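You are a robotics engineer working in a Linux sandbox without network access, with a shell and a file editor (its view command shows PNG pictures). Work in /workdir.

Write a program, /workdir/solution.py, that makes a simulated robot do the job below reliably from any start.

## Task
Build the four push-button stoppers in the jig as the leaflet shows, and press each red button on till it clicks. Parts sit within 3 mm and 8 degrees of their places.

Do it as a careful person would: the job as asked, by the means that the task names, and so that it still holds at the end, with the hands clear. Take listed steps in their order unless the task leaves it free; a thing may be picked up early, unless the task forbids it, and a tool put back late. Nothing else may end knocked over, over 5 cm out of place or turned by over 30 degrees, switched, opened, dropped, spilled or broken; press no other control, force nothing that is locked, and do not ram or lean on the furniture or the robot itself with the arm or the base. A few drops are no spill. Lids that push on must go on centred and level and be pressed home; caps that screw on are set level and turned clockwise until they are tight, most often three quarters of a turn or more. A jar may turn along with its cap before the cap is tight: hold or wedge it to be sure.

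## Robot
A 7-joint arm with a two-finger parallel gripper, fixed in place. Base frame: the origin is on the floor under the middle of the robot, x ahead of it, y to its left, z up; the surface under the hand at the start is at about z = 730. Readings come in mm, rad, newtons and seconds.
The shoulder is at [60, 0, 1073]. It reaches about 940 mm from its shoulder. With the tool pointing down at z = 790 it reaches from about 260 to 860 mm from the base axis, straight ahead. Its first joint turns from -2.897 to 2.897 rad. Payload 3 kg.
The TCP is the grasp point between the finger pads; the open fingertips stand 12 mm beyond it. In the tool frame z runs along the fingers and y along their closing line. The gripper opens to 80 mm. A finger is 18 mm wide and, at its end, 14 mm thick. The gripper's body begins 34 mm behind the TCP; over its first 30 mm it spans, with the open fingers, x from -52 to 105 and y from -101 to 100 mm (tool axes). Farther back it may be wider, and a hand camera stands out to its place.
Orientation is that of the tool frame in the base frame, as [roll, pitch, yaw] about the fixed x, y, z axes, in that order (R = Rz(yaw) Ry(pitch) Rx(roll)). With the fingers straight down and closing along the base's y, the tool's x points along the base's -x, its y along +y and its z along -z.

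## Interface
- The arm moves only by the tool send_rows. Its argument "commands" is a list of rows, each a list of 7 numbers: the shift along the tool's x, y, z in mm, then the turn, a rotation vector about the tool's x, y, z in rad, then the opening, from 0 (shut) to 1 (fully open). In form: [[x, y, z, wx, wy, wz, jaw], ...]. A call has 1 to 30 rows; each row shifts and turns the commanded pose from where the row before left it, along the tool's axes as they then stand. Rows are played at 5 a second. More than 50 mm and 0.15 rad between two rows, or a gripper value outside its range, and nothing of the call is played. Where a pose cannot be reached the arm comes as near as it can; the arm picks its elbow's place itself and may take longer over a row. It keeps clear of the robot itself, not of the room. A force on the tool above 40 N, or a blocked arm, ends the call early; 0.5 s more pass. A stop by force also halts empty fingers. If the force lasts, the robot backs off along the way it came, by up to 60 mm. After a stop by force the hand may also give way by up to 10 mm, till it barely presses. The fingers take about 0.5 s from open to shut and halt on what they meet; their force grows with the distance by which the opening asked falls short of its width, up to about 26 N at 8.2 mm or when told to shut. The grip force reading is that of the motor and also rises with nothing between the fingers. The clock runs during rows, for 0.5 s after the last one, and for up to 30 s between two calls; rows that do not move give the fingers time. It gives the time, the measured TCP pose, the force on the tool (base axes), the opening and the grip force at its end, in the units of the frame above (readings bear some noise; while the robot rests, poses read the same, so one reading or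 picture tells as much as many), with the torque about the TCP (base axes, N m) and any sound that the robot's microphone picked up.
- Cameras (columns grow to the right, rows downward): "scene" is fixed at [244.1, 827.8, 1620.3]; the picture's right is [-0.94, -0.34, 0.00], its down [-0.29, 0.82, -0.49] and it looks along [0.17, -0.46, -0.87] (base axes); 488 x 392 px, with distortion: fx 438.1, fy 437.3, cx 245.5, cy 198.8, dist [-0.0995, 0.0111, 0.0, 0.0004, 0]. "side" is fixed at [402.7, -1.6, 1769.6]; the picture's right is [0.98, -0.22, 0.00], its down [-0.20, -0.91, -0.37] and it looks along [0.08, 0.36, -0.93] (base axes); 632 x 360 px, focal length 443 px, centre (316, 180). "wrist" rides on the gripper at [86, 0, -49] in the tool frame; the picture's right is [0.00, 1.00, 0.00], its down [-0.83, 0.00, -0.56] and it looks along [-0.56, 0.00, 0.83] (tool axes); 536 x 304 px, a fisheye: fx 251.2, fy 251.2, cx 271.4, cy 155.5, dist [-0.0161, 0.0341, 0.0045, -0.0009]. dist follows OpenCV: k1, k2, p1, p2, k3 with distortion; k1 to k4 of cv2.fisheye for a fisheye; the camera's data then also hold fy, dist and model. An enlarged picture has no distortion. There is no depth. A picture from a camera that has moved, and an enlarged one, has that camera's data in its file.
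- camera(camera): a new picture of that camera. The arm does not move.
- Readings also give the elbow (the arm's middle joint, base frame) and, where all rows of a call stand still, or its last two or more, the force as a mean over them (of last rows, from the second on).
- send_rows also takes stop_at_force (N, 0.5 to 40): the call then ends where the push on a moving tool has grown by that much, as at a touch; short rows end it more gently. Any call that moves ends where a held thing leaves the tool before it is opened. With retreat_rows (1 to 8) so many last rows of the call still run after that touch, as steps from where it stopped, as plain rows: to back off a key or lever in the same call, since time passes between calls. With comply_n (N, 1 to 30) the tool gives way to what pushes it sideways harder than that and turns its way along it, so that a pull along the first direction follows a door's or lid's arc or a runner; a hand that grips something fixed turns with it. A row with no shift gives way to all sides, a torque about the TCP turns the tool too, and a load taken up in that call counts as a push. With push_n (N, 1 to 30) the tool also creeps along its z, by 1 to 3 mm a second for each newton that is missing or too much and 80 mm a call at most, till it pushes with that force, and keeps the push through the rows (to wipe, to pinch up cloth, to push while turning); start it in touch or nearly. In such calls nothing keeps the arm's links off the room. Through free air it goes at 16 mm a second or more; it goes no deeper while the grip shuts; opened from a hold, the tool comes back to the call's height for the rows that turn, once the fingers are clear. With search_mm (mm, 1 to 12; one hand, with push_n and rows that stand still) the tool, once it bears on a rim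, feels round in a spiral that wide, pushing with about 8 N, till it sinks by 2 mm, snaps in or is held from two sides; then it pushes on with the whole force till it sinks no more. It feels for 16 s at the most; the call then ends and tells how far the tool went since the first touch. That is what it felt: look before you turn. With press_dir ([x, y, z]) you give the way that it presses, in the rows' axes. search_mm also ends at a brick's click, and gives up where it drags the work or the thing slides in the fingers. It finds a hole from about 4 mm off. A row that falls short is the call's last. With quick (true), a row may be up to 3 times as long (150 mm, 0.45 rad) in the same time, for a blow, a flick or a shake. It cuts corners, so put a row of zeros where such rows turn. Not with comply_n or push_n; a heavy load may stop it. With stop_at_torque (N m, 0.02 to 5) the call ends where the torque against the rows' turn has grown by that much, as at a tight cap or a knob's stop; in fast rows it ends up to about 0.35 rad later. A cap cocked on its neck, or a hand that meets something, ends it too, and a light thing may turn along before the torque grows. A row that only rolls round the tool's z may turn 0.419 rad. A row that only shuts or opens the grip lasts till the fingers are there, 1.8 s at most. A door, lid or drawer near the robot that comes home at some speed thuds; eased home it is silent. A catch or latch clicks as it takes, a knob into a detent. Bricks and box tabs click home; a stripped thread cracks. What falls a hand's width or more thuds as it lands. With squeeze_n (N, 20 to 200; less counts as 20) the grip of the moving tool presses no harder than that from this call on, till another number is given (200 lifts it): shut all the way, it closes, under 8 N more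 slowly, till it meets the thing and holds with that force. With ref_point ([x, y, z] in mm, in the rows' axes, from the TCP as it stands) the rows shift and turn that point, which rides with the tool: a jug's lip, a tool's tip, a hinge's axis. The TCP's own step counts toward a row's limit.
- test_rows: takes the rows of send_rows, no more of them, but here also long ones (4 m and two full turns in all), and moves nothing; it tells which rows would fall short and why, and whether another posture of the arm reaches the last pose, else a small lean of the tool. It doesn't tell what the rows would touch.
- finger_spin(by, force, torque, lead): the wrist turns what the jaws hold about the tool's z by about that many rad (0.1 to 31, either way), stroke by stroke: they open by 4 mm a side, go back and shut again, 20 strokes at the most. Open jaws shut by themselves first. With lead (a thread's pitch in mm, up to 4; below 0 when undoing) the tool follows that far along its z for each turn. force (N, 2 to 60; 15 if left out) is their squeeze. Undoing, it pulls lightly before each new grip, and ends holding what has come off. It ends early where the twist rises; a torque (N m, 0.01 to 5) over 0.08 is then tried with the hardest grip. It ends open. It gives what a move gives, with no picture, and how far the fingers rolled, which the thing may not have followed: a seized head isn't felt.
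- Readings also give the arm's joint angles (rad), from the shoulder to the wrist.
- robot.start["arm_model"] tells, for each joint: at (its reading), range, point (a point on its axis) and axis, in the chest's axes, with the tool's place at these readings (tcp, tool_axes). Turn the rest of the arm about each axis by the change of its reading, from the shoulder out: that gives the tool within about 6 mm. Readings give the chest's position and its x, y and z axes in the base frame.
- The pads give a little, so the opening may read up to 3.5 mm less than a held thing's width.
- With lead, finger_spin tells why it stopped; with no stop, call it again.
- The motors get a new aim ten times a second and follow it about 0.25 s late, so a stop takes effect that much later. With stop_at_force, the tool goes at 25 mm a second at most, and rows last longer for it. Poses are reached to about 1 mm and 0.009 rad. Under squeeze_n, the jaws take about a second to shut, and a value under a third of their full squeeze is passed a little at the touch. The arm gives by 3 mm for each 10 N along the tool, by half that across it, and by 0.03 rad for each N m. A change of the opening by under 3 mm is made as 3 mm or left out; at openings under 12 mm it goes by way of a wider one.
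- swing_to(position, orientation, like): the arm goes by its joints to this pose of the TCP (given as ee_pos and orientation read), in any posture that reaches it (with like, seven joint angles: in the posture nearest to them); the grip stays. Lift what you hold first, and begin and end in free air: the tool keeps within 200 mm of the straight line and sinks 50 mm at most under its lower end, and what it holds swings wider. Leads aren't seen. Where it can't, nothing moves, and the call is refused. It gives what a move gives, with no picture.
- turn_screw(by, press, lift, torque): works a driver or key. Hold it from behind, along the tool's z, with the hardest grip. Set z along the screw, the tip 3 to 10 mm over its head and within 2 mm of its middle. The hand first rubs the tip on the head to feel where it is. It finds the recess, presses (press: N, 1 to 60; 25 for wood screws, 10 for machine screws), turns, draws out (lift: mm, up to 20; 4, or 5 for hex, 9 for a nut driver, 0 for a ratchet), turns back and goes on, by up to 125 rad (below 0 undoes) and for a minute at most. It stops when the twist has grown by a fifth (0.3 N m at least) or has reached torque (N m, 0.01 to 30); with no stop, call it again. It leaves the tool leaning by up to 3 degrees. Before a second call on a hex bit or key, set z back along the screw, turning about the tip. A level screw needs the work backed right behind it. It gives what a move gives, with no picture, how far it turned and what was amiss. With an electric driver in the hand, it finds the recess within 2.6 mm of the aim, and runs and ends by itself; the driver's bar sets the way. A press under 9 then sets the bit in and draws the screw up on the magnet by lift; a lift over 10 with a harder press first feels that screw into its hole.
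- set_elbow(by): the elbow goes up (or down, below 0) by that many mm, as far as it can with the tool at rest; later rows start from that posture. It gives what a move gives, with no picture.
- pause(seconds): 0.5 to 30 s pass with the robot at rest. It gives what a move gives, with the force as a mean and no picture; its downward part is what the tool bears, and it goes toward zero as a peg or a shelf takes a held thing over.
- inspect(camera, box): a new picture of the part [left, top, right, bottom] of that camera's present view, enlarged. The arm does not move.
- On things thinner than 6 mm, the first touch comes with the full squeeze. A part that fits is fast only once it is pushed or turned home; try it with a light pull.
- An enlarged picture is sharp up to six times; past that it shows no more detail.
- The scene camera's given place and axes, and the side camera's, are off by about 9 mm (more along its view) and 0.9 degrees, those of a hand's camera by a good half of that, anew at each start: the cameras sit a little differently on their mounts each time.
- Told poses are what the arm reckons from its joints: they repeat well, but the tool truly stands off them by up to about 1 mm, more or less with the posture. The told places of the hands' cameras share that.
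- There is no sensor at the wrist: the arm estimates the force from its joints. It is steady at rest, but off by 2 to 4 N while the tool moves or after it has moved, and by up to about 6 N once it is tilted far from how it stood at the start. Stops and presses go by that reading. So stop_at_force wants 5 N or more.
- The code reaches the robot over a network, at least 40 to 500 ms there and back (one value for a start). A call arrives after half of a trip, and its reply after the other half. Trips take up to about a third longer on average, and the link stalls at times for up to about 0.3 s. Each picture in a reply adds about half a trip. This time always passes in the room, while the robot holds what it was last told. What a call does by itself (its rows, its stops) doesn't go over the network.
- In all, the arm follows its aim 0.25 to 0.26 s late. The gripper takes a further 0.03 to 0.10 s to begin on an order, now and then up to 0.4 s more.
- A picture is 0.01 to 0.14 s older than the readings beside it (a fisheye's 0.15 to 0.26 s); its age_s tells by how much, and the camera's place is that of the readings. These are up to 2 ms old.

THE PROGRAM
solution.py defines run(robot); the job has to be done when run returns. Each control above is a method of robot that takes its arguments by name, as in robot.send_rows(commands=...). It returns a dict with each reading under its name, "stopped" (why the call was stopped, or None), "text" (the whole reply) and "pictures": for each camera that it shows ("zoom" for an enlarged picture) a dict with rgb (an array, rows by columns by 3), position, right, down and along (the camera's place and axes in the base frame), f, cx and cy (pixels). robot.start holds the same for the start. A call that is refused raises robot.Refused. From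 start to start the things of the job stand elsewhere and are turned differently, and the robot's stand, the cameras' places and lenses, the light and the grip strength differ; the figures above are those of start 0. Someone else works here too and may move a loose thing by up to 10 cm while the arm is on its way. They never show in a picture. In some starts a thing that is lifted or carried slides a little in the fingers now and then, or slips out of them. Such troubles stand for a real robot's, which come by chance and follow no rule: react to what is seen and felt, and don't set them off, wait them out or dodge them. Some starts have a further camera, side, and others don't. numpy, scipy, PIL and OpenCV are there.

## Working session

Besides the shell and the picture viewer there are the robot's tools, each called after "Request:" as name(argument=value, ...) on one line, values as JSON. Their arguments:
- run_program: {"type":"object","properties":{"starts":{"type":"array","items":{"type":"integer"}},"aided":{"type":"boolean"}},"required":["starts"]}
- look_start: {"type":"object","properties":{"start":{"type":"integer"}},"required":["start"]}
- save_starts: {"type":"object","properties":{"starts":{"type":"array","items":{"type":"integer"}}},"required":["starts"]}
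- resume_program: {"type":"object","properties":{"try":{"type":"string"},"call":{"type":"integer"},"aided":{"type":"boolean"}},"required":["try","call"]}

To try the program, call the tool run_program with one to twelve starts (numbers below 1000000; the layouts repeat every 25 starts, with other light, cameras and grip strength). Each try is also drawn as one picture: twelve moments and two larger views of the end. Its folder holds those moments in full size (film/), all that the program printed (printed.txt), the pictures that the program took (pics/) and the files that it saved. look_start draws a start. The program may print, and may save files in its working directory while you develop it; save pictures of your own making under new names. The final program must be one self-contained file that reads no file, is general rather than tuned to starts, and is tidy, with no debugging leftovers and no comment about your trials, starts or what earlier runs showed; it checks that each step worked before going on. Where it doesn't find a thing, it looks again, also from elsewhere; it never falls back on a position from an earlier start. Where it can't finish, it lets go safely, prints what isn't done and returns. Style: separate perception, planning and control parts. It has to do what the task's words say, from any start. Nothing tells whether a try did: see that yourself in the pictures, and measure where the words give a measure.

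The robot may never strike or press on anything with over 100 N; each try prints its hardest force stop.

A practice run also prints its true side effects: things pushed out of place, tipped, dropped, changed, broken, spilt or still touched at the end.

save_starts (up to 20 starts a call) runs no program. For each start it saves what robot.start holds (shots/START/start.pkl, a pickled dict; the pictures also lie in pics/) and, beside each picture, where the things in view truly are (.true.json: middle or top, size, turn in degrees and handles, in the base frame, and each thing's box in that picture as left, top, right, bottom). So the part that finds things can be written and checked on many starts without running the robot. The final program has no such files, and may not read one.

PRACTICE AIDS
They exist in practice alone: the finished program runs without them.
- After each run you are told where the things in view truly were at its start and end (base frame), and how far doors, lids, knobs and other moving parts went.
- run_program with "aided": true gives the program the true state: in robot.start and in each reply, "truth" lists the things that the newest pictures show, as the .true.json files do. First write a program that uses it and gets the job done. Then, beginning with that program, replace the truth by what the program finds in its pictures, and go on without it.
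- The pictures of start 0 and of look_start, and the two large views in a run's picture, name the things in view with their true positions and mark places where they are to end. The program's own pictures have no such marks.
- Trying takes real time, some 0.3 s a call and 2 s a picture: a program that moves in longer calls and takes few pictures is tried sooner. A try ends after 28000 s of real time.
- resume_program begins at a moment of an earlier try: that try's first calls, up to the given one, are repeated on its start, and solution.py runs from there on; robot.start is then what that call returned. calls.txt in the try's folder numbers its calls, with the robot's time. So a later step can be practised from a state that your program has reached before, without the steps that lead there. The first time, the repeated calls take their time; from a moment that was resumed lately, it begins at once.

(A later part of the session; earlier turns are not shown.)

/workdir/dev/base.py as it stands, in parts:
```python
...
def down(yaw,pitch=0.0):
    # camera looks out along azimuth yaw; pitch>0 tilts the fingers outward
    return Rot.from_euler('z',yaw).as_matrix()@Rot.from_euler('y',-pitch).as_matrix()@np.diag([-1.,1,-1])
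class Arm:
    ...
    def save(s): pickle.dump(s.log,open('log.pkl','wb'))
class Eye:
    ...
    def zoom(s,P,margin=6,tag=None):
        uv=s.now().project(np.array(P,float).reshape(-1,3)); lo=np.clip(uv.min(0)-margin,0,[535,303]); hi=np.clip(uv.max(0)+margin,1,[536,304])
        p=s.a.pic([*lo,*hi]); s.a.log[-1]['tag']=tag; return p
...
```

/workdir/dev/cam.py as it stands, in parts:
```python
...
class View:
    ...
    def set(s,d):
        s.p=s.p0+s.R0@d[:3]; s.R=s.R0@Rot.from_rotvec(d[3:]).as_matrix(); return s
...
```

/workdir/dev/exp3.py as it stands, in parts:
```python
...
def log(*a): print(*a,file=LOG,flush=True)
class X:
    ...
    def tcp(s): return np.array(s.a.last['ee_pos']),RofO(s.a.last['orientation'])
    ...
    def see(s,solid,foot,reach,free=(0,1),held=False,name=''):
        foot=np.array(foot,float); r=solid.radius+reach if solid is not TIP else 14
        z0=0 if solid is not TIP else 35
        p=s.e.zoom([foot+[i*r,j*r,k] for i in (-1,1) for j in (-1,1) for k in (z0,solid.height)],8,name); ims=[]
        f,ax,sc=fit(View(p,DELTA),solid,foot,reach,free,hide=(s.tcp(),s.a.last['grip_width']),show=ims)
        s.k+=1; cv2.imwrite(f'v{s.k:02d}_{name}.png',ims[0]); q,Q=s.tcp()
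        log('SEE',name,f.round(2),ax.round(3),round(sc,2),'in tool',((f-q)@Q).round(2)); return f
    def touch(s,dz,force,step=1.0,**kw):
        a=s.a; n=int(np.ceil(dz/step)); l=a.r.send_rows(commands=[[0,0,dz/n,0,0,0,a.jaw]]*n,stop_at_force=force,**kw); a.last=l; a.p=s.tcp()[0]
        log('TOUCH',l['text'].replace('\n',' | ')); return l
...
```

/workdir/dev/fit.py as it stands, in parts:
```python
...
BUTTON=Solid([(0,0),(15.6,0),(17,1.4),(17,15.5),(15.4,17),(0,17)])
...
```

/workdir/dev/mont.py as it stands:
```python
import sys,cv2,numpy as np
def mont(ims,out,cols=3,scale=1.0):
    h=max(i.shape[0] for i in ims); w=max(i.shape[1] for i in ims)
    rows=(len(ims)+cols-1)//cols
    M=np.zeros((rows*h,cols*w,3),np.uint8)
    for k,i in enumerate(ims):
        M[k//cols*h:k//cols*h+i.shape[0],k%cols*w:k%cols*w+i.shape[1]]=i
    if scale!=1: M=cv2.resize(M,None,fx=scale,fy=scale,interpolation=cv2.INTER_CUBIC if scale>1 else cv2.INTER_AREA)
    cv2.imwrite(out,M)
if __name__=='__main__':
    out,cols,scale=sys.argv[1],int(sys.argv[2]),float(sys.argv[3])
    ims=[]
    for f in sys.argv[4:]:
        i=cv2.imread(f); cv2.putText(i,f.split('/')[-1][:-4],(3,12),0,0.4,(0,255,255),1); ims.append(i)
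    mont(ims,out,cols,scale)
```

```bash
cd /workdir && tail -60 runs/009_start0/log.txt | cut -c1-420; cat dev/exp2.py | tail -60
```

```text
go [513. 466. 900.] err [-0.8 -0.2 -2.2] [-0.0018  0.001  -0.0038] F [1.7, 2.2, 0.7] w 29.7 0.1 None t 136.5
go [513. 466. 787.] err [-0.8 -0.2 -2.1] [-0.0018  0.001  -0.0038] F [0.2, 1.8, 0.9] w 55.7 0.0 None t 138.2
SEE button [513.39 465.8  730.  ] [0. 0. 1.] 0.94 in tool [-0.95 -0.8  54.9 ]
go [513.4 465.8 787. ] err [-1.19  0.   -2.  ] [-0.0018  0.001  -0.0038] F [0.2, 1.8, 0.9] w 55.7 0.1 None t 139.6
   resid [ 1.19 -0.    2.  ] [ 0.0018 -0.001   0.0038]
go [514.6 465.8 789. ] err [-0.77 -0.4  -2.6 ] [-0.0018  0.001  -0.0038] F [-0.7, 0.7, -1.4] w 55.7 0.0 None t 140.7
   resid [-0.41  0.4   0.6 ] [ 0.0018 -0.001   0.0038]
go [514.2 466.2 789.6] err [-0.66  0.3  -1.9 ] [-0.0018  0.001  -0.0038] F [-1.3, 0.4, -0.9] w 55.7 0.1 None t 141.7
go [513.4 465.8 749. ] err [-0.99 -0.2  -2.4 ] [-0.0018  0.001  -0.0038] F [-2.2, 1.2, -0.4] w 55.7 0.2 None t 142.8
   resid [0.99 0.2  2.4 ] [ 0.0018 -0.001   0.0038]
go [514.4 466.  751.4] err [-0.67  0.   -2.1 ] [-0.0018  0.001  -0.0038] F [-1.8, 1.2, -0.2] w 55.7 0.0 None t 143.9
go [514.4 466.  751.4] err [-0.67  0.   -2.2 ] [-0.0018  0.001  -0.0038] F [-1.8, 1.2, -0.3] w 32.9 26.2 None t 145.9
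clock: 145.9 | ee_pos: [513.7, 466.0, 749.2] | orientation: [-3.141, -0.002, -2.36] | ft_force: [-1.8, 1.2, -0.3] | mean force: [-1.83, 1.18, -0.26] | torque: [-0.17, -0.13, 0.0] | grip_width: 32.9 | grip_force: 26.2 | joint angles: [0.976, 0.813, -0.183, 1.761, 0.239, 0.592, -0.131] | elbow: [232.1, 227.9, 1230.9] | joints allow a turn about the tool's z of: [2.618, -4.189] | chest position: [-0.0, -0.0, 1073.0] | c
go [514.4 466.  860. ] err [-0.47 -0.7  -2.  ] [-0.0018  0.001  -0.0058] F [-0.6, 2.8, 1.0] w 32.9 25.8 None t 147.6
SEE held_button [514.43 464.82 839.  ] [0. 0. 1.] 0.9 in tool [-0.08 -0.7  19.  ]
go [454.2 392.1 850. ] err [-0.76 -1.01 -1.8 ] [-0.0018  0.001  -0.0038] F [-0.1, 2.5, 0.4] w 32.9 26.3 None t 149.4
go [454.2 392.1 819. ] err [-0.96 -0.41 -2.2 ] [-0.0018  0.001  -0.0058] F [-1.1, 1.9, 0.5] w 32.9 26.2 None t 150.4
   resid [0.96 0.41 2.2 ] [ 0.0018 -0.001   0.0058]
go [455.1 392.5 821.2] err [-1.03 -0.52 -2.1 ] [-0.0018  0.001  -0.0038] F [-1.3, 1.4, 1.3] w 32.9 25.7 None t 151.5
   resid [ 0.06  0.11 -0.1 ] [ 0.0018 -0.001   0.0038]
SEE b_over [454.46 391.59 800.1 ] [0. 0. 1.] 0.91 in tool [-1.0e-02 -5.3e-01  1.9e+01]
TOUCH clock: 157.1 | ee_pos: [454.8, 392.8, 809.2] | orientation: [-3.141, -0.002, -2.36] | ft_force: [-0.5, 1.1, 2.3] | torque: [-0.13, 0.11, 0.1] | grip_width: 32.9 | grip_force: 26.1 | joint angles: [1.021, 0.483, -0.223, 2.18, 0.216, 0.499, -0.148] | elbow: [189.0, 176.9, 1314.9] | joints allow a turn about the tool's z of: [2.793, -4.363] | chest position: [-0.0, -0.0, 1073.0] | chest axes: [[1.0, 0.0, 0.0], [0.
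SEE b_touch [454.99 392.11 790.41] [0. 0. 1.] 0.91 in tool [ 0.31 -0.61 18.79]
go [454.8 392.8 809.2] err [0. 0. 0.] [-0.0018  0.001  -0.0038] F [-0.5, 1.3, 1.1] w 54.9 0.0 None t 159.1
go [454.8 392.8 835. ] err [-0.7 -0.4 -0.6] [-0.0018  0.001  -0.0038] F [-0.7, 1.2, 1.7] w 54.9 0.0 None t 160.3
SEE b_on [454.87 392.03 790.52] [ 0.    -0.003  1.   ] 0.93 in tool [-0.38 -0.78 43.88]
go [454.8 392.8 835. ] err [-0.7 -0.4 -0.7] [-0.0018  0.001  -0.0038] F [-0.7, 1.3, 1.8] w 0.0 16.9 None t 162.6
go [454.7 391.6 821.5] err [-1.09 -0.73 -0.52] [-0.0018  0.001  -0.0038] F [0.1, 1.8, 0.6] w 0.0 16.8 None t 163.7
   resid [1.09 0.73 0.52] [ 0.0018 -0.001   0.0038]
go [455.8 392.4 822. ] err [-0.68 -0.66 -0.75] [-0.0018  0.001  -0.0038] F [0.2, 1.8, 0.6] w 0.0 16.0 None t 164.7
   resid [-0.41 -0.07  0.22] [ 0.0018 -0.001   0.0038]
go [455.4 392.3 822.3] err [-0.37 -0.29 -0.07] [-0.0018  0.001  -0.0038] F [-0.5, 1.3, 0.5] w 0.0 16.8 None t 165.8
   resid [-0.31 -0.37 -0.68] [ 0.0018 -0.001   0.0038]
go [455.1 391.9 821.6] err [-0.26 -0.22 -0.6 ] [-0.0018  0.001  -0.0038] F [-0.6, 0.3, -0.2] w 0.0 16.5 None t 166.8
go [455.1 391.9 820.1] err [-0.46 -0.52 -0.3 ] [-0.0018  0.001  -0.0038] F [-0.5, 0.0, 0.5] w 0.0 16.7 None t 168.1
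clock: 168.1 | ee_pos: [454.6, 391.4, 819.8] | orientation: [-3.141, -0.002, -2.36] | ft_force: [-0.5, 0.0, 0.5] | mean force: [-0.51, 0.04, 0.52] | torque: [-0.01, 0.03, 0.18] | grip_width: 0.0 | grip_force: 16.7 | joint angles: [1.021, 0.456, -0.227, 2.189, 0.201, 0.517, -0.14] | elbow: [186.1, 170.8, 1321.1] | joints allow a turn about the tool's z of: [2.793, -4.363] | chest position: [-0.0, -0.0, 1073.0] | chest
go [455.1 391.9 818.6] err [-0.46 -0.42  1.1 ] [-0.0018  0.001  -0.0038] F [-0.4, 0.0, 2.9] w 0.0 17.1 None t 169.3
clock: 169.3 | ee_pos: [454.6, 391.5, 819.7] | orientation: [-3.141, -0.002, -2.36] | ft_force: [-0.4, 0.0, 2.9] | mean force: [-0.55, -0.13, 2.7] | torque: [-0.01, 0.04, 0.19] | grip_width: 0.0 | grip_force: 17.1 | joint angles: [1.021, 0.457, -0.225, 2.189, 0.201, 0.517, -0.14] | elbow: [186.1, 170.8, 1321.1] | joints allow a turn about the tool's z of: [2.793, -4.363] | chest position: [-0.0, -0.0, 1073.0] | chest
go [455.1 391.9 817.1] err [-0.26 -0.22  2.5 ] [-0.0018  0.001  -0.0038] F [-0.9, -0.6, 7.3] w 0.0 16.8 None t 170.6
clock: 170.6 | ee_pos: [454.8, 391.7, 819.6] | orientation: [-3.141, -0.002, -2.36] | ft_force: [-0.9, -0.6, 7.3] | mean force: [-1.0, -0.64, 7.22] | torque: [-0.06, 0.07, 0.2] | grip_width: 0.0 | grip_force: 16.8 | joint angles: [1.019, 0.457, -0.225, 2.187, 0.201, 0.517, -0.14] | elbow: [187.0, 171.0, 1320.9] | joints allow a turn about the tool's z of: [2.793, -4.363] | chest position: [-0.1, -0.1, 1073.0] | chest
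go [455.1 391.9 815.6] err [0.24 0.08 3.7 ] [-0.0018  0.001  -0.0038] F [-1.5, -1.3, 10.1] w 0.0 16.6 None t 171.9
clock: 171.9 | ee_pos: [455.3, 392.0, 819.3] | orientation: [-3.141, -0.002, -2.36] | ft_force: [-1.5, -1.3, 10.1] | mean force: [-1.48, -1.34, 10.14] | torque: [-0.14, 0.09, 0.2] | grip_width: 0.0 | grip_force: 16.6 | joint angles: [1.019, 0.459, -0.225, 2.185, 0.201, 0.518, -0.14] | elbow: [187.0, 171.0, 1320.9] | joints allow a turn about the tool's z of: [2.793, -4.363] | chest position: [-0.2, -0.1, 1073.0] | ch
go [455.1 391.9 814.1] err [0.14 0.08 5.1 ] [-0.0004 -0.0004 -0.0038] F [-1.5, -1.8, 13.8] w 0.0 16.8 None t 173.1
clock: 173.1 | ee_pos: [455.2, 392.0, 819.2] | orientation: [-3.141, 0.0, -2.36] | ft_force: [-1.5, -1.8, 13.8] | mean force: [-1.45, -1.83, 13.91] | torque: [-0.15, 0.07, 0.18] | grip_width: 0.0 | grip_force: 16.8 | joint angles: [1.019, 0.459, -0.225, 2.187, 0.201, 0.515, -0.138] | elbow: [187.0, 171.0, 1320.9] | joints allow a turn about the tool's z of: [2.793, -4.363] | chest position: [-0.2, -0.2, 1073.0] | che
go [455.1 391.9 812.6] err [0.24 0.18 6.6 ] [-0.0004 -0.0004 -0.0058] F [-1.8, -2.3, 16.0] w 0.0 16.5 None t 174.4
clock: 174.4 | ee_pos: [455.3, 392.1, 819.2] | orientation: [-3.141, 0.0, -2.362] | ft_force: [-1.8, -2.3, 16.0] | mean force: [-1.74, -2.29, 16.12] | torque: [-0.17, 0.09, 0.18] | grip_width: 0.0 | grip_force: 16.5 | joint angles: [1.019, 0.459, -0.225, 2.185, 0.201, 0.515, -0.138] | elbow: [186.9, 171.0, 1320.1] | joints allow a turn about the tool's z of: [2.793, -4.363] | chest position: [-0.3, -0.2, 1073.0] | ch
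go [455.1 391.9 811.1] err [0.44 0.38 8.  ] [-0.0025  0.0003 -0.0058] F [-2.8, -3.6, 20.6] w 0.0 16.6 None t 175.7
clock: 175.7 | ee_pos: [455.5, 392.3, 819.1] | orientation: [-3.14, -0.002, -2.362] | ft_force: [-2.8, -3.6, 20.6] | mean force: [-2.67, -3.35, 20.08] | torque: [-0.22, 0.13, 0.19] | grip_width: 0.0 | grip_force: 16.6 | joint angles: [1.019, 0.461, -0.225, 2.183, 0.201, 0.517, -0.138] | elbow: [187.0, 171.9, 1319.9] | joints allow a turn about the tool's z of: [2.793, -4.363] | chest position: [-0.3, -0.3, 1073.0] | 
go [455.1 391.9 809.6] err [0.74 0.48 9.6 ] [-0.0025  0.0003 -0.0058] F [-3.4, -4.2, 22.9] w 0.0 16.5 None t 176.9
clock: 176.9 | ee_pos: [455.8, 392.4, 819.2] | orientation: [-3.14, -0.002, -2.362] | ft_force: [-3.4, -4.2, 22.9] | mean force: [-3.35, -4.1, 22.88] | torque: [-0.25, 0.15, 0.19] | grip_width: 0.0 | grip_force: 16.5 | joint angles: [1.019, 0.463, -0.225, 2.182, 0.201, 0.518, -0.138] | elbow: [187.0, 171.9, 1319.9] | joints allow a turn about the tool's z of: [2.793, -4.363] | chest position: [-0.4, -0.4, 1073.0] | c
go [455.1 391.9 808.1] err [ 1.04  0.58 11.2 ] [-0.0025  0.0003 -0.0058] F [-3.7, -4.6, 25.0] w 0.0 16.4 None t 178.2
clock: 178.2 | ee_pos: [456.1, 392.5, 819.3] | orientation: [-3.14, -0.002, -2.362] | ft_force: [-3.7, -4.6, 25.0] | mean force: [-3.78, -4.53, 25.03] | torque: [-0.27, 0.21, 0.17] | grip_width: 0.0 | grip_force: 16.4 | joint angles: [1.019, 0.463, -0.225, 2.18, 0.201, 0.518, -0.138] | elbow: [187.0, 171.9, 1319.9] | joints allow a turn about the tool's z of: [2.793, -4.363] | chest position: [-0.4, -0.4, 1073.0] | c
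go [455.1 391.9 806.6] err [ 0.74  0.38 12.6 ] [-0.0011 -0.0011 -0.0058] F [-4.0, -4.7, 29.0] w 0.0 16.5 None t 179.4
clock: 179.4 | ee_pos: [455.8, 392.3, 819.2] | orientation: [-3.14, 0.0, -2.362] | ft_force: [-4.0, -4.7, 29.0] | mean force: [-3.94, -4.73, 28.93] | torque: [-0.36, 0.18, 0.16] | grip_width: 0.0 | grip_force: 16.5 | joint angles: [1.019, 0.463, -0.225, 2.182, 0.199, 0.517, -0.136] | elbow: [187.0, 171.9, 1319.9] | joints allow a turn about the tool's z of: [2.793, -4.363] | chest position: [-0.5, -0.5, 1073.0] | che
go [455.1 391.9 805.1] err [ 1.04  0.38 14.  ] [-0.0004 -0.0004 -0.0038] F [-6.4, -3.6, 33.2] w 0.0 16.2 None t 180.7
clock: 180.7 | ee_pos: [456.1, 392.3, 819.1] | orientation: [-3.141, 0.0, -2.36] | ft_force: [-6.4, -3.6, 33.2] | mean force: [-6.3, -3.88, 32.94] | torque: [-0.49, 0.15, 0.2] | grip_width: 0.0 | grip_force: 16.2 | joint angles: [1.016, 0.463, -0.223, 2.18, 0.201, 0.518, -0.14] | elbow: [187.9, 172.0, 1320.0] | joints allow a turn about the tool's z of: [2.793, -4.363] | chest position: [-0.6, -0.6, 1072.9] | chest a
go [455.1 391.9 845. ] err [-0.26 -0.52 -1.  ] [-0.0047 -0.0018 -0.0038] F [-0.8, 1.5, 1.6] w 79.9 0.1 None t 182.2
SEE b_done [457.05 392.8  784.6 ] [0.01  0.006 1.   ] 0.3 in tool [-2.7  -0.32 59.39]
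SEE body [455.72 391.61 753.28] [0. 0. 1.] 0.44 in tool [-9.800e-01 -8.000e-02  9.072e+01]
go [430. 370. 850.] err [-0.5 -0.3 -0.8] [ 0.0015  0.0005 -0.0031] F [1.6, 3.0, 1.7] w 79.9 0.1 None t 184.7
DELTA=np.array([0.74,-3.84,-7.74,*np.radians([0.08,0.05,-0.87])])
def log(*a): print(*a,file=LOG,flush=True)
class X:
    def __init__(s,robot):
        s.a=Arm(robot); s.e=Eye(s.a); s.k=0; s.robot=robot
    def tcp(s): return np.array(s.a.last['ee_pos']),RofO(s.a.last['orientation'])
    def exact(s,p,R=None,n=3):
        a=s.a; p=np.array(p,float); R=a.R if R is None else R
        a.go(p,R)
        for i in range(n):
            q,Q=s.tcp(); e=p-q
            log('   resid',e.round(2),Rot.from_matrix(R@Q.T).as_rotvec().round(4))
            if np.abs(e).max()<0.25: break
            a.go(a.p+e)
    def see(s,solid,foot,reach,free=(0,1),held=False,name=''):
        foot=np.array(foot,float); r=solid.radius+reach if solid is not TIP else 14
        z0=0 if solid is not TIP else 35
        p=s.e.zoom([foot+[i*r,j*r,k] for i in (-1,1) for j in (-1,1) for k in (z0,solid.height)],8,name); ims=[]
        f,ax,sc=fit(View(p,DELTA),solid,foot,reach,free,hide=(s.tcp(),s.a.last['grip_width']),show=ims)
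        s.k+=1; cv2.imwrite(f'v{s.k:02d}_{name}.png',ims[0]); q,Q=s.tcp()
        log('SEE',name,f.round(2),ax.round(3),round(sc,2),'in tool',((f-q)@Q).round(2)); return f
    def touch(s,dz,force,step=1.0,**kw):
        a=s.a; n=int(np.ceil(dz/step)); l=a.r.send_rows(commands=[[0,0,dz/n,0,0,0,a.jaw]]*n,stop_at_force=force,**kw); a.last=l; a.p=s.tcp()[0]
        log('TOUCH',l['text'].replace('\n',' | ')); return l
def run(robot):
    x=X(robot); a=x.a; az=np.radians(45); R=down(az); A=np.array([481.21,364.7])+37.5*np.array([-0.7071,0.7071]); A=np.array([*A,740])
    def pick(solid,xy,ztcp,jaw,name,sq=200):
        a.go([*a.p[:2],900]); a.go([*xy,900],R); a.go([*xy,730+solid.height+40],jaw=jaw,extra=2)
        f=x.see(solid,[*xy,730],10,name=name); x.exact([*f[:2],a.p[2]],n=2); x.exact([*f[:2],ztcp],n=1)
        l=a.go(a.p,jaw=0,extra=5,squeeze_n=sq); log(l['text'].replace('\n',' | ')); a.go([*a.p[:2],860],extra=2)
        q,Q=x.tcp(); h=x.see(solid,q-[0,0,ztcp-730],2,(0,1),name='held_'+name); return h-q
    def over(h,tip,z):
        a.go(np.r_[tip[:2],850]-[h[0],h[1],0],R); x.exact(np.r_[tip[:2],z]-h)
    def release(w):
        a.go(a.p,jaw=w/80,extra=3); a.go([*a.p[:2],835],extra=2)
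    t=np.array([454.69,391.63,740])
    h=pick(SPRING,(332,410),745,0.45,'spring',20); over(h,t,800); x.see(SPRING,x.tcp()[0]+h,2,name='spring_over'); x.touch(14,6); x.e.full(); release(30)
    x.see(SPRING,A+[0,0,35],3,name='spring_in')
    h=pick(BUTTON,(513,466),749,0.7,'button'); over(h,t,800); x.see(BUTTON,x.tcp()[0]+h,2,name='b_over')
    x.touch(18,6,0.6); x.see(BUTTON,x.tcp()[0]+h,2,(0,1,2),name='b_touch'); release(55)
    b=x.see(BUTTON,A+[0,0,52],3,(0,1,2,3,4),name='b_on')
    a.go(a.p,jaw=0,extra=4,squeeze_n=200); x.exact([*t[:2],b[2]+17+12+2])
    for i in range(20):
        l=a.go(a.p-[0,0,1.5],extra=2); log(l['text'].replace('\n',' | '))
        if l['ft_force'][2]>30: break
    a.go([*a.p[:2],845],jaw=1,extra=3); x.see(BUTTON,A+[0,0,44],3,(0,1,2,3,4),name='b_done'); x.see(BODY,A+[0,0,13],3,(0,1,2),name='body')
    R=down(az,np.radians(25)); a.go([430,370,850],R); x.e.zoom([A+[i*30,j*30,k] for i in (-1,1) for j in (-1,1) for k in (0,65)])
    a.save()
```

View /workdir/runs/010_start0/pics/169_zoom.png

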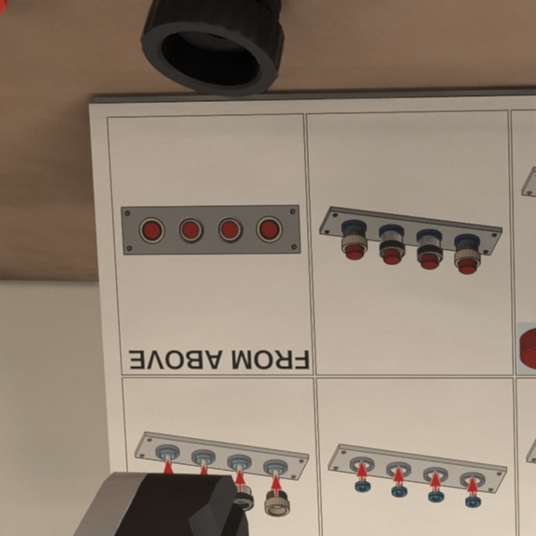

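View /workdir/runs/010_start0/pics/167_zoom.png

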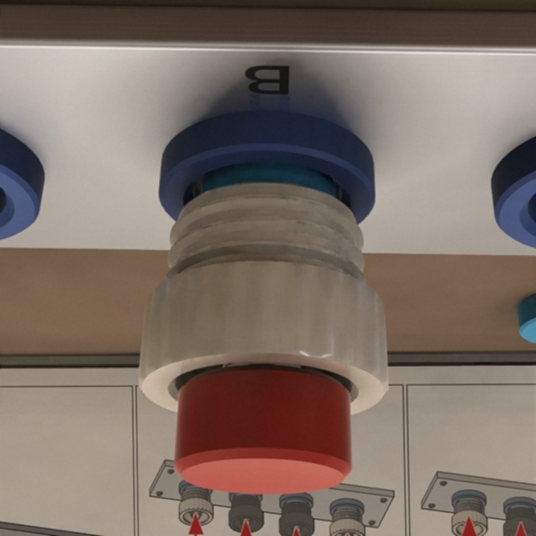

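```bash
cd /workdir && ls runs; cat runs/006_start0/log.txt | cut -c1-260 | grep -v resid | tail -60; ls runs/008_start0; cat shots/0/pics/000_scene.true.json | head -c 3000
```

```text
002_start0
003_start0
004_start0
004_start3
005_start1
005_start10
005_start2
005_start4
005_start6
005_start8
006_start0
007_start0
008_start0
009_start0
010_start0
go [198.9 480.2 743.3] err [-0.66 -0.32 -0.2 ] [ 0.0018 -0.001   0.0022] F [0.2, 2.2, 1.5] w 27.0 16.0 None t 39.8
clock: 39.8 | ee_pos: [198.2, 479.9, 743.1] | orientation: [3.141, 0.002, -2.354] | ft_force: [0.2, 2.2, 1.5] | mean force: [0.16, 2.01, 1.88] | torque: [-0.23, 0.15, 0.04] | grip_width: 27.0 | grip_force: 16.0 | joint angles: [1.361, 0.545, -0.054, 2.34, 0.10
go [198.9 480.2 860. ] err [-1.06 -0.22 -0.4 ] [ 0.0018 -0.001   0.0022] F [-0.9, 2.2, 0.9] w 27.0 16.3 None t 41.4
SEE held_seal [199.1  480.34 845.83] [-0.004 -0.003  1.   ] 0.58 in tool [-1.13 -0.69 13.77]
go [453.5 391.  850. ] err [-0.48 -0.67 -0.2 ] [ 0.0018 -0.001   0.0022] F [-0.3, 0.2, 0.8] w 27.0 15.9 None t 43.9
go [453.5 391.  813.8] err [-0.88 -0.27  0.23] [ 0.0018 -0.001   0.0022] F [-0.9, 2.1, 0.2] w 27.0 16.8 None t 45.0
go [454.4 391.2 813.5] err [-0.96 -0.44  0.06] [ 0.0018 -0.001   0.0022] F [-0.1, 2.2, 0.7] w 27.0 16.1 None t 46.0
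SEE seal_over [454.49 390.58 800.25] [0. 0. 1.] 0.6 in tool [-0.59 -0.94 13.35]
TOUCH clock: 51.0 | ee_pos: [454.1, 390.9, 793.5] | orientation: [3.141, 0.002, -2.354] | ft_force: [-1.4, 0.0, -0.6] | torque: [-0.01, -0.03, 0.19] | grip_width: 29.0 | grip_force: 21.4 | joint angles: [0.969, 0.513, -0.171, 2.183, 0.188, 0.457, -0.138] | elb
TOUCH clock: 55.7 | ee_pos: [453.9, 391.3, 773.3] | orientation: [3.141, 0.002, -2.354] | ft_force: [0.3, 1.0, 1.3] | torque: [-0.11, 0.18, 0.12] | grip_width: 29.0 | grip_force: 21.0 | joint angles: [0.955, 0.562, -0.154, 2.168, 0.201, 0.422, -0.145] | elbow:
go [453.9 391.3 773.3] err [0. 0. 0.] [ 0.0018 -0.001   0.0022] F [0.3, 0.9, 1.3] w 44.9 0.1 None t 57.6
go [453.9 391.3 835. ] err [-0.3 -0.5  0. ] [ 0.0018 -0.001   0.0022] F [-0.8, 1.4, 2.6] w 44.9 0.1 None t 59.0
SEE tip [454.32 390.89 740.  ] [0. 0. 1.] 0.63 in tool [-0.38 -0.5  95.  ]
SEE seal_in [453.84 390.48 744.49] [0. 0. 1.] 0.64 in tool [ 0.23 -0.45 90.51]
go [453.9 391.3 900. ] err [ 0.2 -0.1  0.1] [ 0.0018 -0.001   0.0022] F [0.9, 1.0, 0.3] w 44.9 0.0 None t 61.3
go [546.  62. 900.] err [-0.4 -0.2  0. ] [ 0.0018 -0.001   0.0022] F [0.0, 0.8, -0.6] w 44.9 0.0 None t 63.8
go [546.  62. 808.] err [-1.1  0.3 -0.1] [ 0.0018 -0.001   0.0022] F [0.3, 0.9, 2.3] w 72.0 0.0 None t 65.4
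SEE body [546.74  61.96 730.  ] [0. 0. 1.] 0.79 in tool [-0.9  -1.59 77.9 ]
go [546.7  62.  808. ] err [-0.54 -0.26  0.1 ] [ 0.0018 -0.001   0.0022] F [0.0, 2.1, 2.2] w 72.0 0.2 None t 66.9
go [547.3  62.2 807.9] err [-0.08  0.17  0.1 ] [ 0.0018 -0.001   0.0022] F [0.2, 1.9, 1.9] w 72.0 0.0 None t 68.0
go [546.8  61.8 807.9] err [-0.82 -0.09  0.  ] [ 0.0018 -0.001   0.0022] F [0.1, 2.1, 1.8] w 72.0 0.1 None t 69.0
go [546.7  62.  760. ] err [-0.44 -0.06 -0.3 ] [ 0.0003 -0.0025  0.0022] F [1.1, 1.5, -0.2] w 72.0 0.1 None t 70.3
go [547.2  62.  760.3] err [-0.48 -0.13  0.  ] [ 0.0018 -0.001   0.0022] F [1.7, 1.4, 1.7] w 72.0 0.0 None t 71.3
go [547.2  62.  760.3] err [-0.48 -0.13 -0.2 ] [ 0.0018 -0.001   0.0022] F [1.7, 1.2, 1.6] w 49.3 26.1 None t 73.4
clock: 73.4 | ee_pos: [546.7, 61.9, 760.1] | orientation: [3.141, 0.002, -2.354] | ft_force: [1.7, 1.2, 1.6] | mean force: [1.76, 1.25, 1.64] | torque: [-0.15, 0.23, 0.11] | grip_width: 49.3 | grip_force: 26.1 | joint angles: [0.476, 0.51, -0.279, 2.368, 0.457
go [547.2  62.  860. ] err [-0.68  0.37 -0.1 ] [ 0.0018 -0.001   0.0022] F [-0.6, 3.6, -0.5] w 49.3 25.9 None t 75.1
SEE held_body [546.51  61.53 830.37] [0.002 0.    1.   ] 0.79 in tool [ 0.67 -0.64 29.53]
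go [454.3 391.8 850. ] err [-1.01  0.54  0.1 ] [ 0.0018 -0.001   0.0022] F [0.1, 0.9, -0.7] w 49.3 26.3 None t 78.1
go [454.3 391.8 829.5] err [-0.61 -0.06  0.47] [ 0.0018 -0.001   0.0022] F [0.2, 3.4, -1.0] w 49.3 25.4 None t 79.2
go [454.9 391.8 829.1] err [-1.42 -0.23 -0.16] [ 0.0018 -0.001   0.0022] F [0.1, 2.6, -1.0] w 49.3 25.8 None t 80.2
go [455.7 392.  829.7] err [-1.13 -0.09  0.3 ] [ 0.0018 -0.001   0.0022] F [-0.1, 3.1, -0.8] w 49.3 26.3 None t 81.3
go [455.4 391.9 829.2] err [-0.94  0.05  0.77] [ 0.0018 -0.001   0.0022] F [-0.1, 3.1, -0.8] w 49.3 26.4 None t 82.3
TOUCH clock: 88.0 | ee_pos: [454.5, 392.3, 804.7] | orientation: [3.141, 0.002, -2.354] | ft_force: [0.5, 1.2, 0.7] | torque: [-0.13, 0.21, 0.27] | grip_width: 49.3 | grip_force: 25.9 | joint angles: [1.044, 0.496, -0.243, 2.182, 0.246, 0.489, -0.175] | elbow:
TOUCH clock: 93.7 | ee_pos: [454.7, 392.2, 783.1] | orientation: [3.141, 0.002, -2.354] | ft_force: [-1.7, 2.3, 1.7] | torque: [-0.24, -0.07, 0.1] | grip_width: 49.3 | grip_force: 25.5 | joint angles: [1.025, 0.548, -0.22, 2.168, 0.262, 0.45, -0.188] | elbow: 
go [454.7 392.2 783.1] err [-0.1  0.1  0. ] [ 0.0018 -0.001   0.0022] F [-1.6, 2.5, 1.0] w 70.3 0.1 None t 95.6
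go [454.7 392.2 835. ] err [-0.3 -0.2  0. ] [ 0.0018 -0.001   0.0022] F [-1.9, 1.5, 1.3] w 70.3 0.1 None t 97.0
SEE tip [454.69 391.63 740.  ] [0. 0. 1.] 0.59 in tool [ 0.25 -0.52 95.  ]
SEE body_in [454.8  391.82 753.42] [0. 0. 1.] 0.79 in tool [ 1.000e-02 -4.600e-01  8.158e+01]
go [454.7 392.2 900. ] err [-0.8 -0.2  0.2] [ 0.0018 -0.001   0.0022] F [1.4, 2.5, 0.5] w 70.3 0.1 None t 99.0
go [351. 342. 900.] err [-0.6 -0.6  0. ] [ 0.0033 -0.0024  0.0022] F [-1.1, 1.4, -0.1] w 70.3 0.1 None t 100.5
go [351.  342.  783.3] err [-0.5 -0.7 -0.3] [ 0.0018 -0.001   0.0022] F [-0.6, 0.6, 0.5] w 36.3 0.0 None t 102.1
SEE spring [345.33 333.53 730.  ] [0. 0. 1.] 0.0 in tool [ 9.26 -1.85 52.98]
go [345.3 333.5 783.3] err [-0.13 -0.13 -0.3 ] [ 0.0018 -0.001   0.0022] F [-1.0, 1.5, 0.9] w 36.3 0.1 None t 103.5
go [345.5 333.7 783.6] err [-0.26 -0.26 -0.6 ] [ 0.0018 -0.001   0.0022] F [-0.9, 1.5, 0.9] w 36.3 0.0 None t 104.6
go [345.6 333.8 783.9] err [-0.38 -0.39 -0.9 ] [ 0.0018 -0.001   0.0022] F [-1.0, 1.3, 1.0] w 36.3 0.1 None t 105.7
go [345.3 333.5 747. ] err [-0.63 -0.73 -0.4 ] [ 0.0018 -0.001   0.0022] F [-0.4, -0.2, -1.4] w 36.3 0.1 None t 106.7
go [346.  334.3 747.4] err [-0.56 -0.36 -0.8 ] [ 0.0018 -0.001   0.0022] F [-0.6, 0.2, 0.0] w 36.3 0.0 None t 107.8
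go [346.  334.3 747.4] err [-0.46 -0.36 -0.8 ] [ 0.0018 -0.001   0.0022] F [-0.7, 0.0, -0.3] w 0.3 0.1 None t 110.4
clock: 110.4 | ee_pos: [345.5, 333.9, 746.6] | orientation: [3.141, 0.002, -2.354] | ft_force: [-0.7, 0.0, -0.3] | mean force: [-0.63, 0.1, -0.11] | torque: [-0.1, -0.04, 0.15] | grip_width: 0.3 | grip_force: 0.1 | joint angles: [1.031, 0.459, -0.106, 2.531, 0
go [346.  334.3 860. ] err [-0.06 -0.56 -0.5 ] [ 0.0018 -0.001   0.0022] F [1.3, 1.4, -1.3] w 0.3 0.0 None t 112.1
SEE held_spring [351.73 330.   843.04] [-0.304 -0.038  0.952] 0.18 in tool [-1.45 -6.75 16.46]
go [448.9 395.3 850. ] err [ 0.04 -0.53 -0.5 ] [0.0004 0.0004 0.0022] F [-0.9, 1.0, 0.4] w 0.3 0.0 None t 113.9
go [448.9 395.3 816.5] err [-0.16 -0.53 -0.16] [ 0.0018 -0.001   0.0022] F [-1.5, 1.2, 0.5] w 0.3 0.1 None t 114.9
go [449.  395.9 816.6] err [-0.42 -0.96 -0.22] [ 0.0018 -0.001   0.0022] F [-1.5, 1.3, 0.6] w 0.3 0.2 None t 116.0
go [449.3 396.3 816.7] err [ 0.02 -0.39 -0.18] [ 0.0018 -0.001   0.0022] F [-1.2, 0.5, 0.8] w 0.3 0.0 None t 117.0
go [448.8 395.7 816.6] err [-0.64 -0.02 -0.24] [ 0.0018 -0.001   0.0022] F [-1.4, 0.5, 0.9] w 0.3 0.0 None t 118.1
TOUCH clock: 120.8 | ee_pos: [449.0, 395.6, 808.2] | orientation: [3.141, 0.004, -2.354] | ft_force: [-1.4, 1.0, 4.7] | torque: [-0.21, 0.18, 0.33] | grip_width: 0.1 | grip_force: 0.1 | joint angles: [1.056, 0.483, -0.244, 2.19, 0.239, 0.489, -0.161] | elbow: 
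go [449.  395.6 808.2] err [0.5 0.8 2.5] [ 0.001  -0.0061  0.0022] F [1.1, 2.0, 5.2] w 30.2 0.1 None t 123.1
go [449.  395.6 835. ] err [-0.9  0.  -1.6] [ 0.0018 -0.001   0.0022] F [-0.6, 1.6, 1.1] w 30.2 0.1 None t 124.4
SEE tip [455.59 390.7  740.  ] [0. 0. 1.] 0.62 in tool [-1.62 -8.82 93.4 ]
calls.txt
film
film.png
log.pkl
log.txt
pics
printed.txt
solution.py
v01_spring.png
v02_held_spring.png
v03_spring_over.png
v04_tip.png
v05_button.png
v06_held_button.png
v07_b_over.png
v08_b_touch.png
v09_b_on.png
v10_b_done.png
v11_body.png
{"time_s": 0.0, "things": [{"name": "valve stem", "centre": [357.0, 590.0, 758.0], "size": [32.0, 32.0, 56.0], "yaw": -42.0, "tilt": 0, "foot_top_z": [730.0, 786.0], "box": [220, 290, 235, 308]}, {"name": "valve seal", "centre": [430.0, 669.0, 734.0], "size": [30.0, 30.0, 9.0], "yaw": -120.0, "tilt": 0, "foot_top_z": [730.0, 739.0], "box": [171, 317, 187, 332]}, {"name": "cream stopper body", "centre": [813.0, 130.0, 749.0], "size": [50.0, 50.0, 38.0], "yaw": -165.0, "tilt": 0, "foot_top_z": [730.0, 768.0], "box": [118, 73, 138, 94]}, {"name": "button spring", "centre": [258.0, 310.0, 737.0], "size": [16.0, 16.0, 14.0], "yaw": -58.0, "tilt": 0, "foot_top_z": [730.0, 743.0], "box": [305, 197, 313, 206]}, {"name": "valve stem", "centre": [296.0, 657.0, 758.0], "size": [32.0, 32.0, 56.0], "yaw": 26.0, "tilt": 0, "foot_top_z": [730.0, 786.0], "box": [236, 333, 252, 350]}, {"name": "valve seal", "centre": [459.0, 531.0, 734.0], "size": [30.0, 30.0, 9.0], "yaw": -71.0, "tilt": 0, "foot_top_z": [730.0, 739.0], "box": [185, 252, 199, 266]}, {"name": "black stopper body", "centre": [721.0, 66.0, 749.0], "size": [50.0, 50.0, 38.0], "yaw": 72.0, "tilt": 0, "foot_top_z": [730.0, 768.0], "box": [159, 65, 178, 86]}, {"name": "button spring", "centre": [664.0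, 178.0, 737.0], "size": [16.0, 16.0, 14.0], "yaw": -172.0, "tilt": 0, "foot_top_z": [730.0, 743.0], "box": [169, 111, 175, 118]}, {"name": "valve stem", "centre": [444.0, 290.0, 758.0], "size": [32.0, 32.0, 56.0], "yaw": 174.0, "tilt": 0, "foot_top_z": [730.0, 786.0], "box": [230, 159, 244, 179]}, {"name": "valve seal", "centre": [198.0, 479.0, 734.0], "size": [30.0, 30.0, 9.0], "yaw": 156.0, "tilt": 0, "foot_top_z": [730.0, 739.0], "box": [309, 269, 323, 283]}, {"name": "black stopper body", "centre": [632.0, 339.0, 749.0], "size": [50.0, 50.0, 38.0], "yaw": 25.0, "tilt": 0, "foot_top_z": [730.0, 768.0], "box": [144, 150, 166, 175]}, {"name": "button spring", "centre": [351.0, 342.0, 737.0], "size": [16.0, 16.0, 14.0], "yaw": -41.0, "tilt": 0, "foot_top_z": [730.0, 743.0], "box": [264, 197, 271, 206]}, {"name": "valve stem", "centre": [282.0, 424.0, 758.0], "size": [32.0, 32.0, 56.0], "yaw": 54.0, "tilt": 0, "foot_top_z": [730.0, 786.0], "box": [278, 230, 292, 249]}, {"name": "valve seal", "centre": [138.0, 543.0, 734.0], "size": [30.0, 30.0, 9.0], "yaw": -73.0, "tilt": 0, "foot_top_z": [730.0, 739.0], "box": [328, 305, 344, 322]}, {"name": "cream stopper body", "centre": [546.0, 62.0, 749.0], "size": [50.0, 50.0, 38.0], "yaw": 38.0, "tilt": 0, "foot_top_z": [730.0, 768.0], "box": [220, 79, 239, 101]}, {"name": "button spring", "centre": [464.0, 105.0, 737.0], "size": [16.0, 16.0, 14.0], "yaw": 72.0, "tilt": 0, "foot_top_z": [730.0, 743.0], "box": [251, 110, 257, 117]}]}
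```

```bash
cd /workdir && grep -h -i -E "sound|click|hear" runs/*/log.txt runs/*/printed.txt | head; grep -E "SEE|TOUCH" runs/009_start0/log.txt | cut -c1-150; grep TOUCH runs/009_start0/log.txt | tail -1 | cut -c400-1200
python3 - <<'E'
import re
s=open('dev/exp3.py').read()
head=s[:s.index('def run(robot):')]
open('dev/exp4.py','w').write(head+'''
class Spy:
    def __init__(s,r): s.r=r; s.start=r.start; s.Refused=r.Refused; s.base=set(r.start)|{'mean force'}
    def __getattr__(s,n):
        f=getattr(s.r,n)
        def g(**k):
            l=f(**k); lines=[t for t in l['text'].split('\\n') if not re.match(r'(clock|ee_pos|orientation|ft_force|mean force|torque|grip_|joint|elbow|chest)',t)]
            log('  >>',n,l.get('clock'),l.get('ee_pos'),l.get('ft_force'),l.get('grip_width'),lines)
            return l
        return g
import re
def run(robot):
    robot=Spy(robot); x=X(robot); a=x.a; az=np.radians(45); R=down(az); A=np.array([481.21,364.7])+37.5*np.array([-0.7071,0.7071]); A=np.array([*A,740])
    a.jaw=0
    x.touch(18,6,0.6)
    for f in (10,20,30):
        a.last=robot.send_rows(commands=[[0,0,0,0,0,0,0]]*15,push_n=f)
    a.last=robot.send_rows(commands=[[0,0,0,0,0,0,0]]*15,push_n=25,search_mm=2)
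    x.see(BUTTON,A+[0,0,50],2,(0,1,2),name='b_pressed')
    a.p=x.tcp()[0]
    a.last=robot.send_rows(commands=[[0,0,-1,0,0,0,0]]*22,stop_at_force=10)
    x.e.zoom([A+[i*30,j*30,k] for i in (-1,1) for j in (-1,1) for k in (0,85)])
    a.last=robot.send_rows(commands=[[0,0,1,0,0,0,0]]*25,stop_at_force=20)
    x.e.zoom([A+[i*30,j*30,k] for i in (-1,1) for j in (-1,1) for k in (0,85)])
    a.save()
''')
E
cat dev/cam.py dev/base.py dev/fit.py dev/exp4.py > solution.py
```

```text
SEE spring [332.09 409.86 730.  ] [0. 0. 1.] 0.7 in tool [ 0.66 -0.46 53.7 ]
SEE held_spring [332.79 409.61 845.  ] [0. 0. 1.] 0.6 in tool [-0.06 -0.63 15.  ]
SEE spring_over [454.72 391.92 799.8 ] [0. 0. 1.] 0.63 in tool [-0.42 -0.62 15.  ]
TOUCH clock: 128.7 | ee_pos: [454.6, 392.4, 803.2] | orientation: [-3.141, -0.002, -2.36] | ft_force: [-0.5, 1.7, 5.4] | torque: [-0.32, 0.06, 0.24] |
SEE spring_in [454.79 390.91 775.  ] [0. 0. 1.] 0.46 in tool [ 0.31 -1.22 57.9 ]
SEE button [513.39 465.8  730.  ] [0. 0. 1.] 0.94 in tool [-0.95 -0.8  54.9 ]
SEE held_button [514.43 464.82 839.  ] [0. 0. 1.] 0.9 in tool [-0.08 -0.7  19.  ]
SEE b_over [454.46 391.59 800.1 ] [0. 0. 1.] 0.91 in tool [-1.0e-02 -5.3e-01  1.9e+01]
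TOUCH clock: 157.1 | ee_pos: [454.8, 392.8, 809.2] | orientation: [-3.141, -0.002, -2.36] | ft_force: [-0.5, 1.1, 2.3] | torque: [-0.13, 0.11, 0.1] | 
SEE b_touch [454.99 392.11 790.41] [0. 0. 1.] 0.91 in tool [ 0.31 -0.61 18.79]
SEE b_on [454.87 392.03 790.52] [ 0.    -0.003  1.   ] 0.93 in tool [-0.38 -0.78 43.88]
SEE b_done [457.05 392.8  784.6 ] [0.01  0.006 1.   ] 0.3 in tool [-2.7  -0.32 59.39]
SEE body [455.72 391.61 753.28] [0. 0. 1.] 0.44 in tool [-9.800e-01 -8.000e-02  9.072e+01]
[[1.0, 0.0, 0.0], [0.0, 1.0, 0.0], [0.0, 0.0, 1.0]] | stopped in row 23: the force on the tool changed by as much as was asked; the commanded pose now lies on the row's line, as far along as the tool got
```

Request:
resume_program(try="009_start0", call=109)

```text
start 0: the program ran to its end; ended at 197 s after 11 calls; force stops 0; side effects: st button0 is still touched; st body3 is still touched; picture: runs/011_start0/film.png
truly, at the start (base frame, mm): valve stem middle [357.0, 590.0, 758.0], turned -42.0 degrees; valve seal middle [430.0, 669.0, 734.0], turned -120.0 degrees; cream stopper body middle [813.0, 130.0, 749.0], turned -165.0 degrees; button spring middle [258.0, 310.0, 737.0], turned -58.0 degrees; valve stem middle [296.0, 657.0, 758.0], turned 26.0 degrees; valve seal middle [459.0, 531.0, 734.0], turned -71.0 degrees; black stopper body middle [721.0, 66.0, 749.0], turned 72.0 degrees; button spring middle [664.0, 178.0, 737.0], turned -172.0 degrees; valve stem middle [444.0, 290.0, 758.0], turned 174.0 degrees; valve seal middle [198.0, 479.0, 734.0], turned 156.0 degrees; black stopper body middle [632.0, 339.0, 749.0], turned 25.0 degrees; button spring middle [351.0, 342.0, 737.0], turned -41.0 degrees; valve stem middle [282.0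, 424.0, 758.0], turned 54.0 degrees; valve seal middle [138.0, 543.0, 734.0], turned -73.0 degrees; cream stopper body middle [546.0, 62.0, 749.0], turned 38.0 degrees; button spring middle [464.0, 105.0, 737.0], turned 72.0 degrees
truly, at the end (base frame, mm): valve stem middle [357.0, 590.0, 758.0], turned -42.0 degrees; valve seal middle [430.0, 669.0, 734.0], turned -120.0 degrees; cream stopper body middle [813.0, 130.0, 749.0], turned -165.0 degrees; button spring middle [258.0, 310.0, 737.0], turned -58.0 degrees; valve stem middle [296.0, 657.0, 758.0], turned 26.0 degrees; valve seal middle [459.0, 531.0, 734.0], turned -71.0 degrees; black stopper body middle [721.0, 66.0, 749.0], turned 72.0 degrees; button spring middle [664.0, 178.0, 737.0], turned -172.0 degrees; valve stem middle [456.0, 392.0, 768.0], turned 179.0 degrees; valve seal middle [455.0, 392.0, 749.0], turned 160.0 degrees; black stopper body middle [632.0, 339.0, 749.0], turned 25.0 degrees; button spring middle [455.0, 393.0, 782.0], turned -38.0 degrees; valve stem middle [283.0, 424.0, 758.0], turned 54.0 degrees; valve seal middle [138.0, 543.0, 734.0], turned -73.0 degrees; cream stopper body middle [456.0, 393.0, 772.0], turned 42.0 degrees; push button middle [456.0, 393.0, 798.0], turned -60.0 degrees
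```

```bash
cd /workdir && cat runs/011_start0/log.txt | cut -c1-500; ls runs/011_start0/pics; python3 dev/mont.py /tmp/a.png 3 1 runs/011_start0/pics/*zoom.png
```

```text
  >> camera None None None None ['taken']
  >> send_rows 157.2 [454.8, 392.8, 809.1] [-0.2, 1.2, 2.4] 32.9 ["stopped in row 23: the force on the tool changed by as much as was asked; the commanded pose now lies on the row's line, as far along as the tool got"]
TOUCH clock: 157.2 | ee_pos: [454.8, 392.8, 809.1] | orientation: [-3.142, -0.002, -2.36] | ft_force: [-0.2, 1.2, 2.4] | torque: [-0.21, 0.06, 0.15] | grip_width: 32.9 | grip_force: 25.9 | joint angles: [1.021, 0.483, -0.223, 2.18, 0.216, 0.499, -0.148] | elbow: [188.9, 176.9, 1314.9] | joints allow a turn about the tool's z of: [2.793, -4.363] | chest position: [-0.0, -0.0, 1073.0] | chest axes: [[1.0, 0.0, 0.0], [0.0, 1.0, 0.0], [0.0, 0.0, 1.0]] | stopped in row 23: the force on the tool chang
  >> send_rows 160.9 [455.0, 392.7, 807.8] [-0.8, 0.6, 9.8] 32.9 ['heard: snap']
  >> send_rows 164.5 [456.0, 393.4, 805.1] [-2.0, 0.2, 18.9] 32.8 []
  >> send_rows 168.2 [456.3, 393.8, 803.1] [-3.8, -1.8, 30.7] 32.9 []
  >> send_rows 185.0 [456.6, 394.3, 803.6] [-2.4, -4.1, 10.2] 32.8 ['the tool went since the first touch: [0.3, 0.6, 0.5]']
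  >> inspect None None None None ['2.81 times; it has an f, cx and cy of its own']
SEE b_pressed [455.77 392.5  790.24] [0. 0. 1.] 0.79 in tool [ 1.82 -0.67 13.37]
  >> send_rows 190.6 [456.3, 395.7, 822.5] [-4.4, 1.5, -1.3] 32.8 []
  >> inspect None None None None ['1.86 times; it has an f, cx and cy of its own']
  >> send_rows 196.7 [456.9, 394.3, 804.1] [-2.2, 0.3, 3.4] 32.8 ["stopped in row 25: the force on the tool changed by as much as was asked; the commanded pose now lies on the row's line, as far along as the tool got"]
  >> inspect None None None None ['1.65 times; it has an f, cx and cy of its own']
135_zoom.json
135_zoom.png
136_wrist.json
136_wrist.png
145_zoom.json
145_zoom.png
147_zoom.json
147_zoom.png
150_zoom.json
150_zoom.png
```

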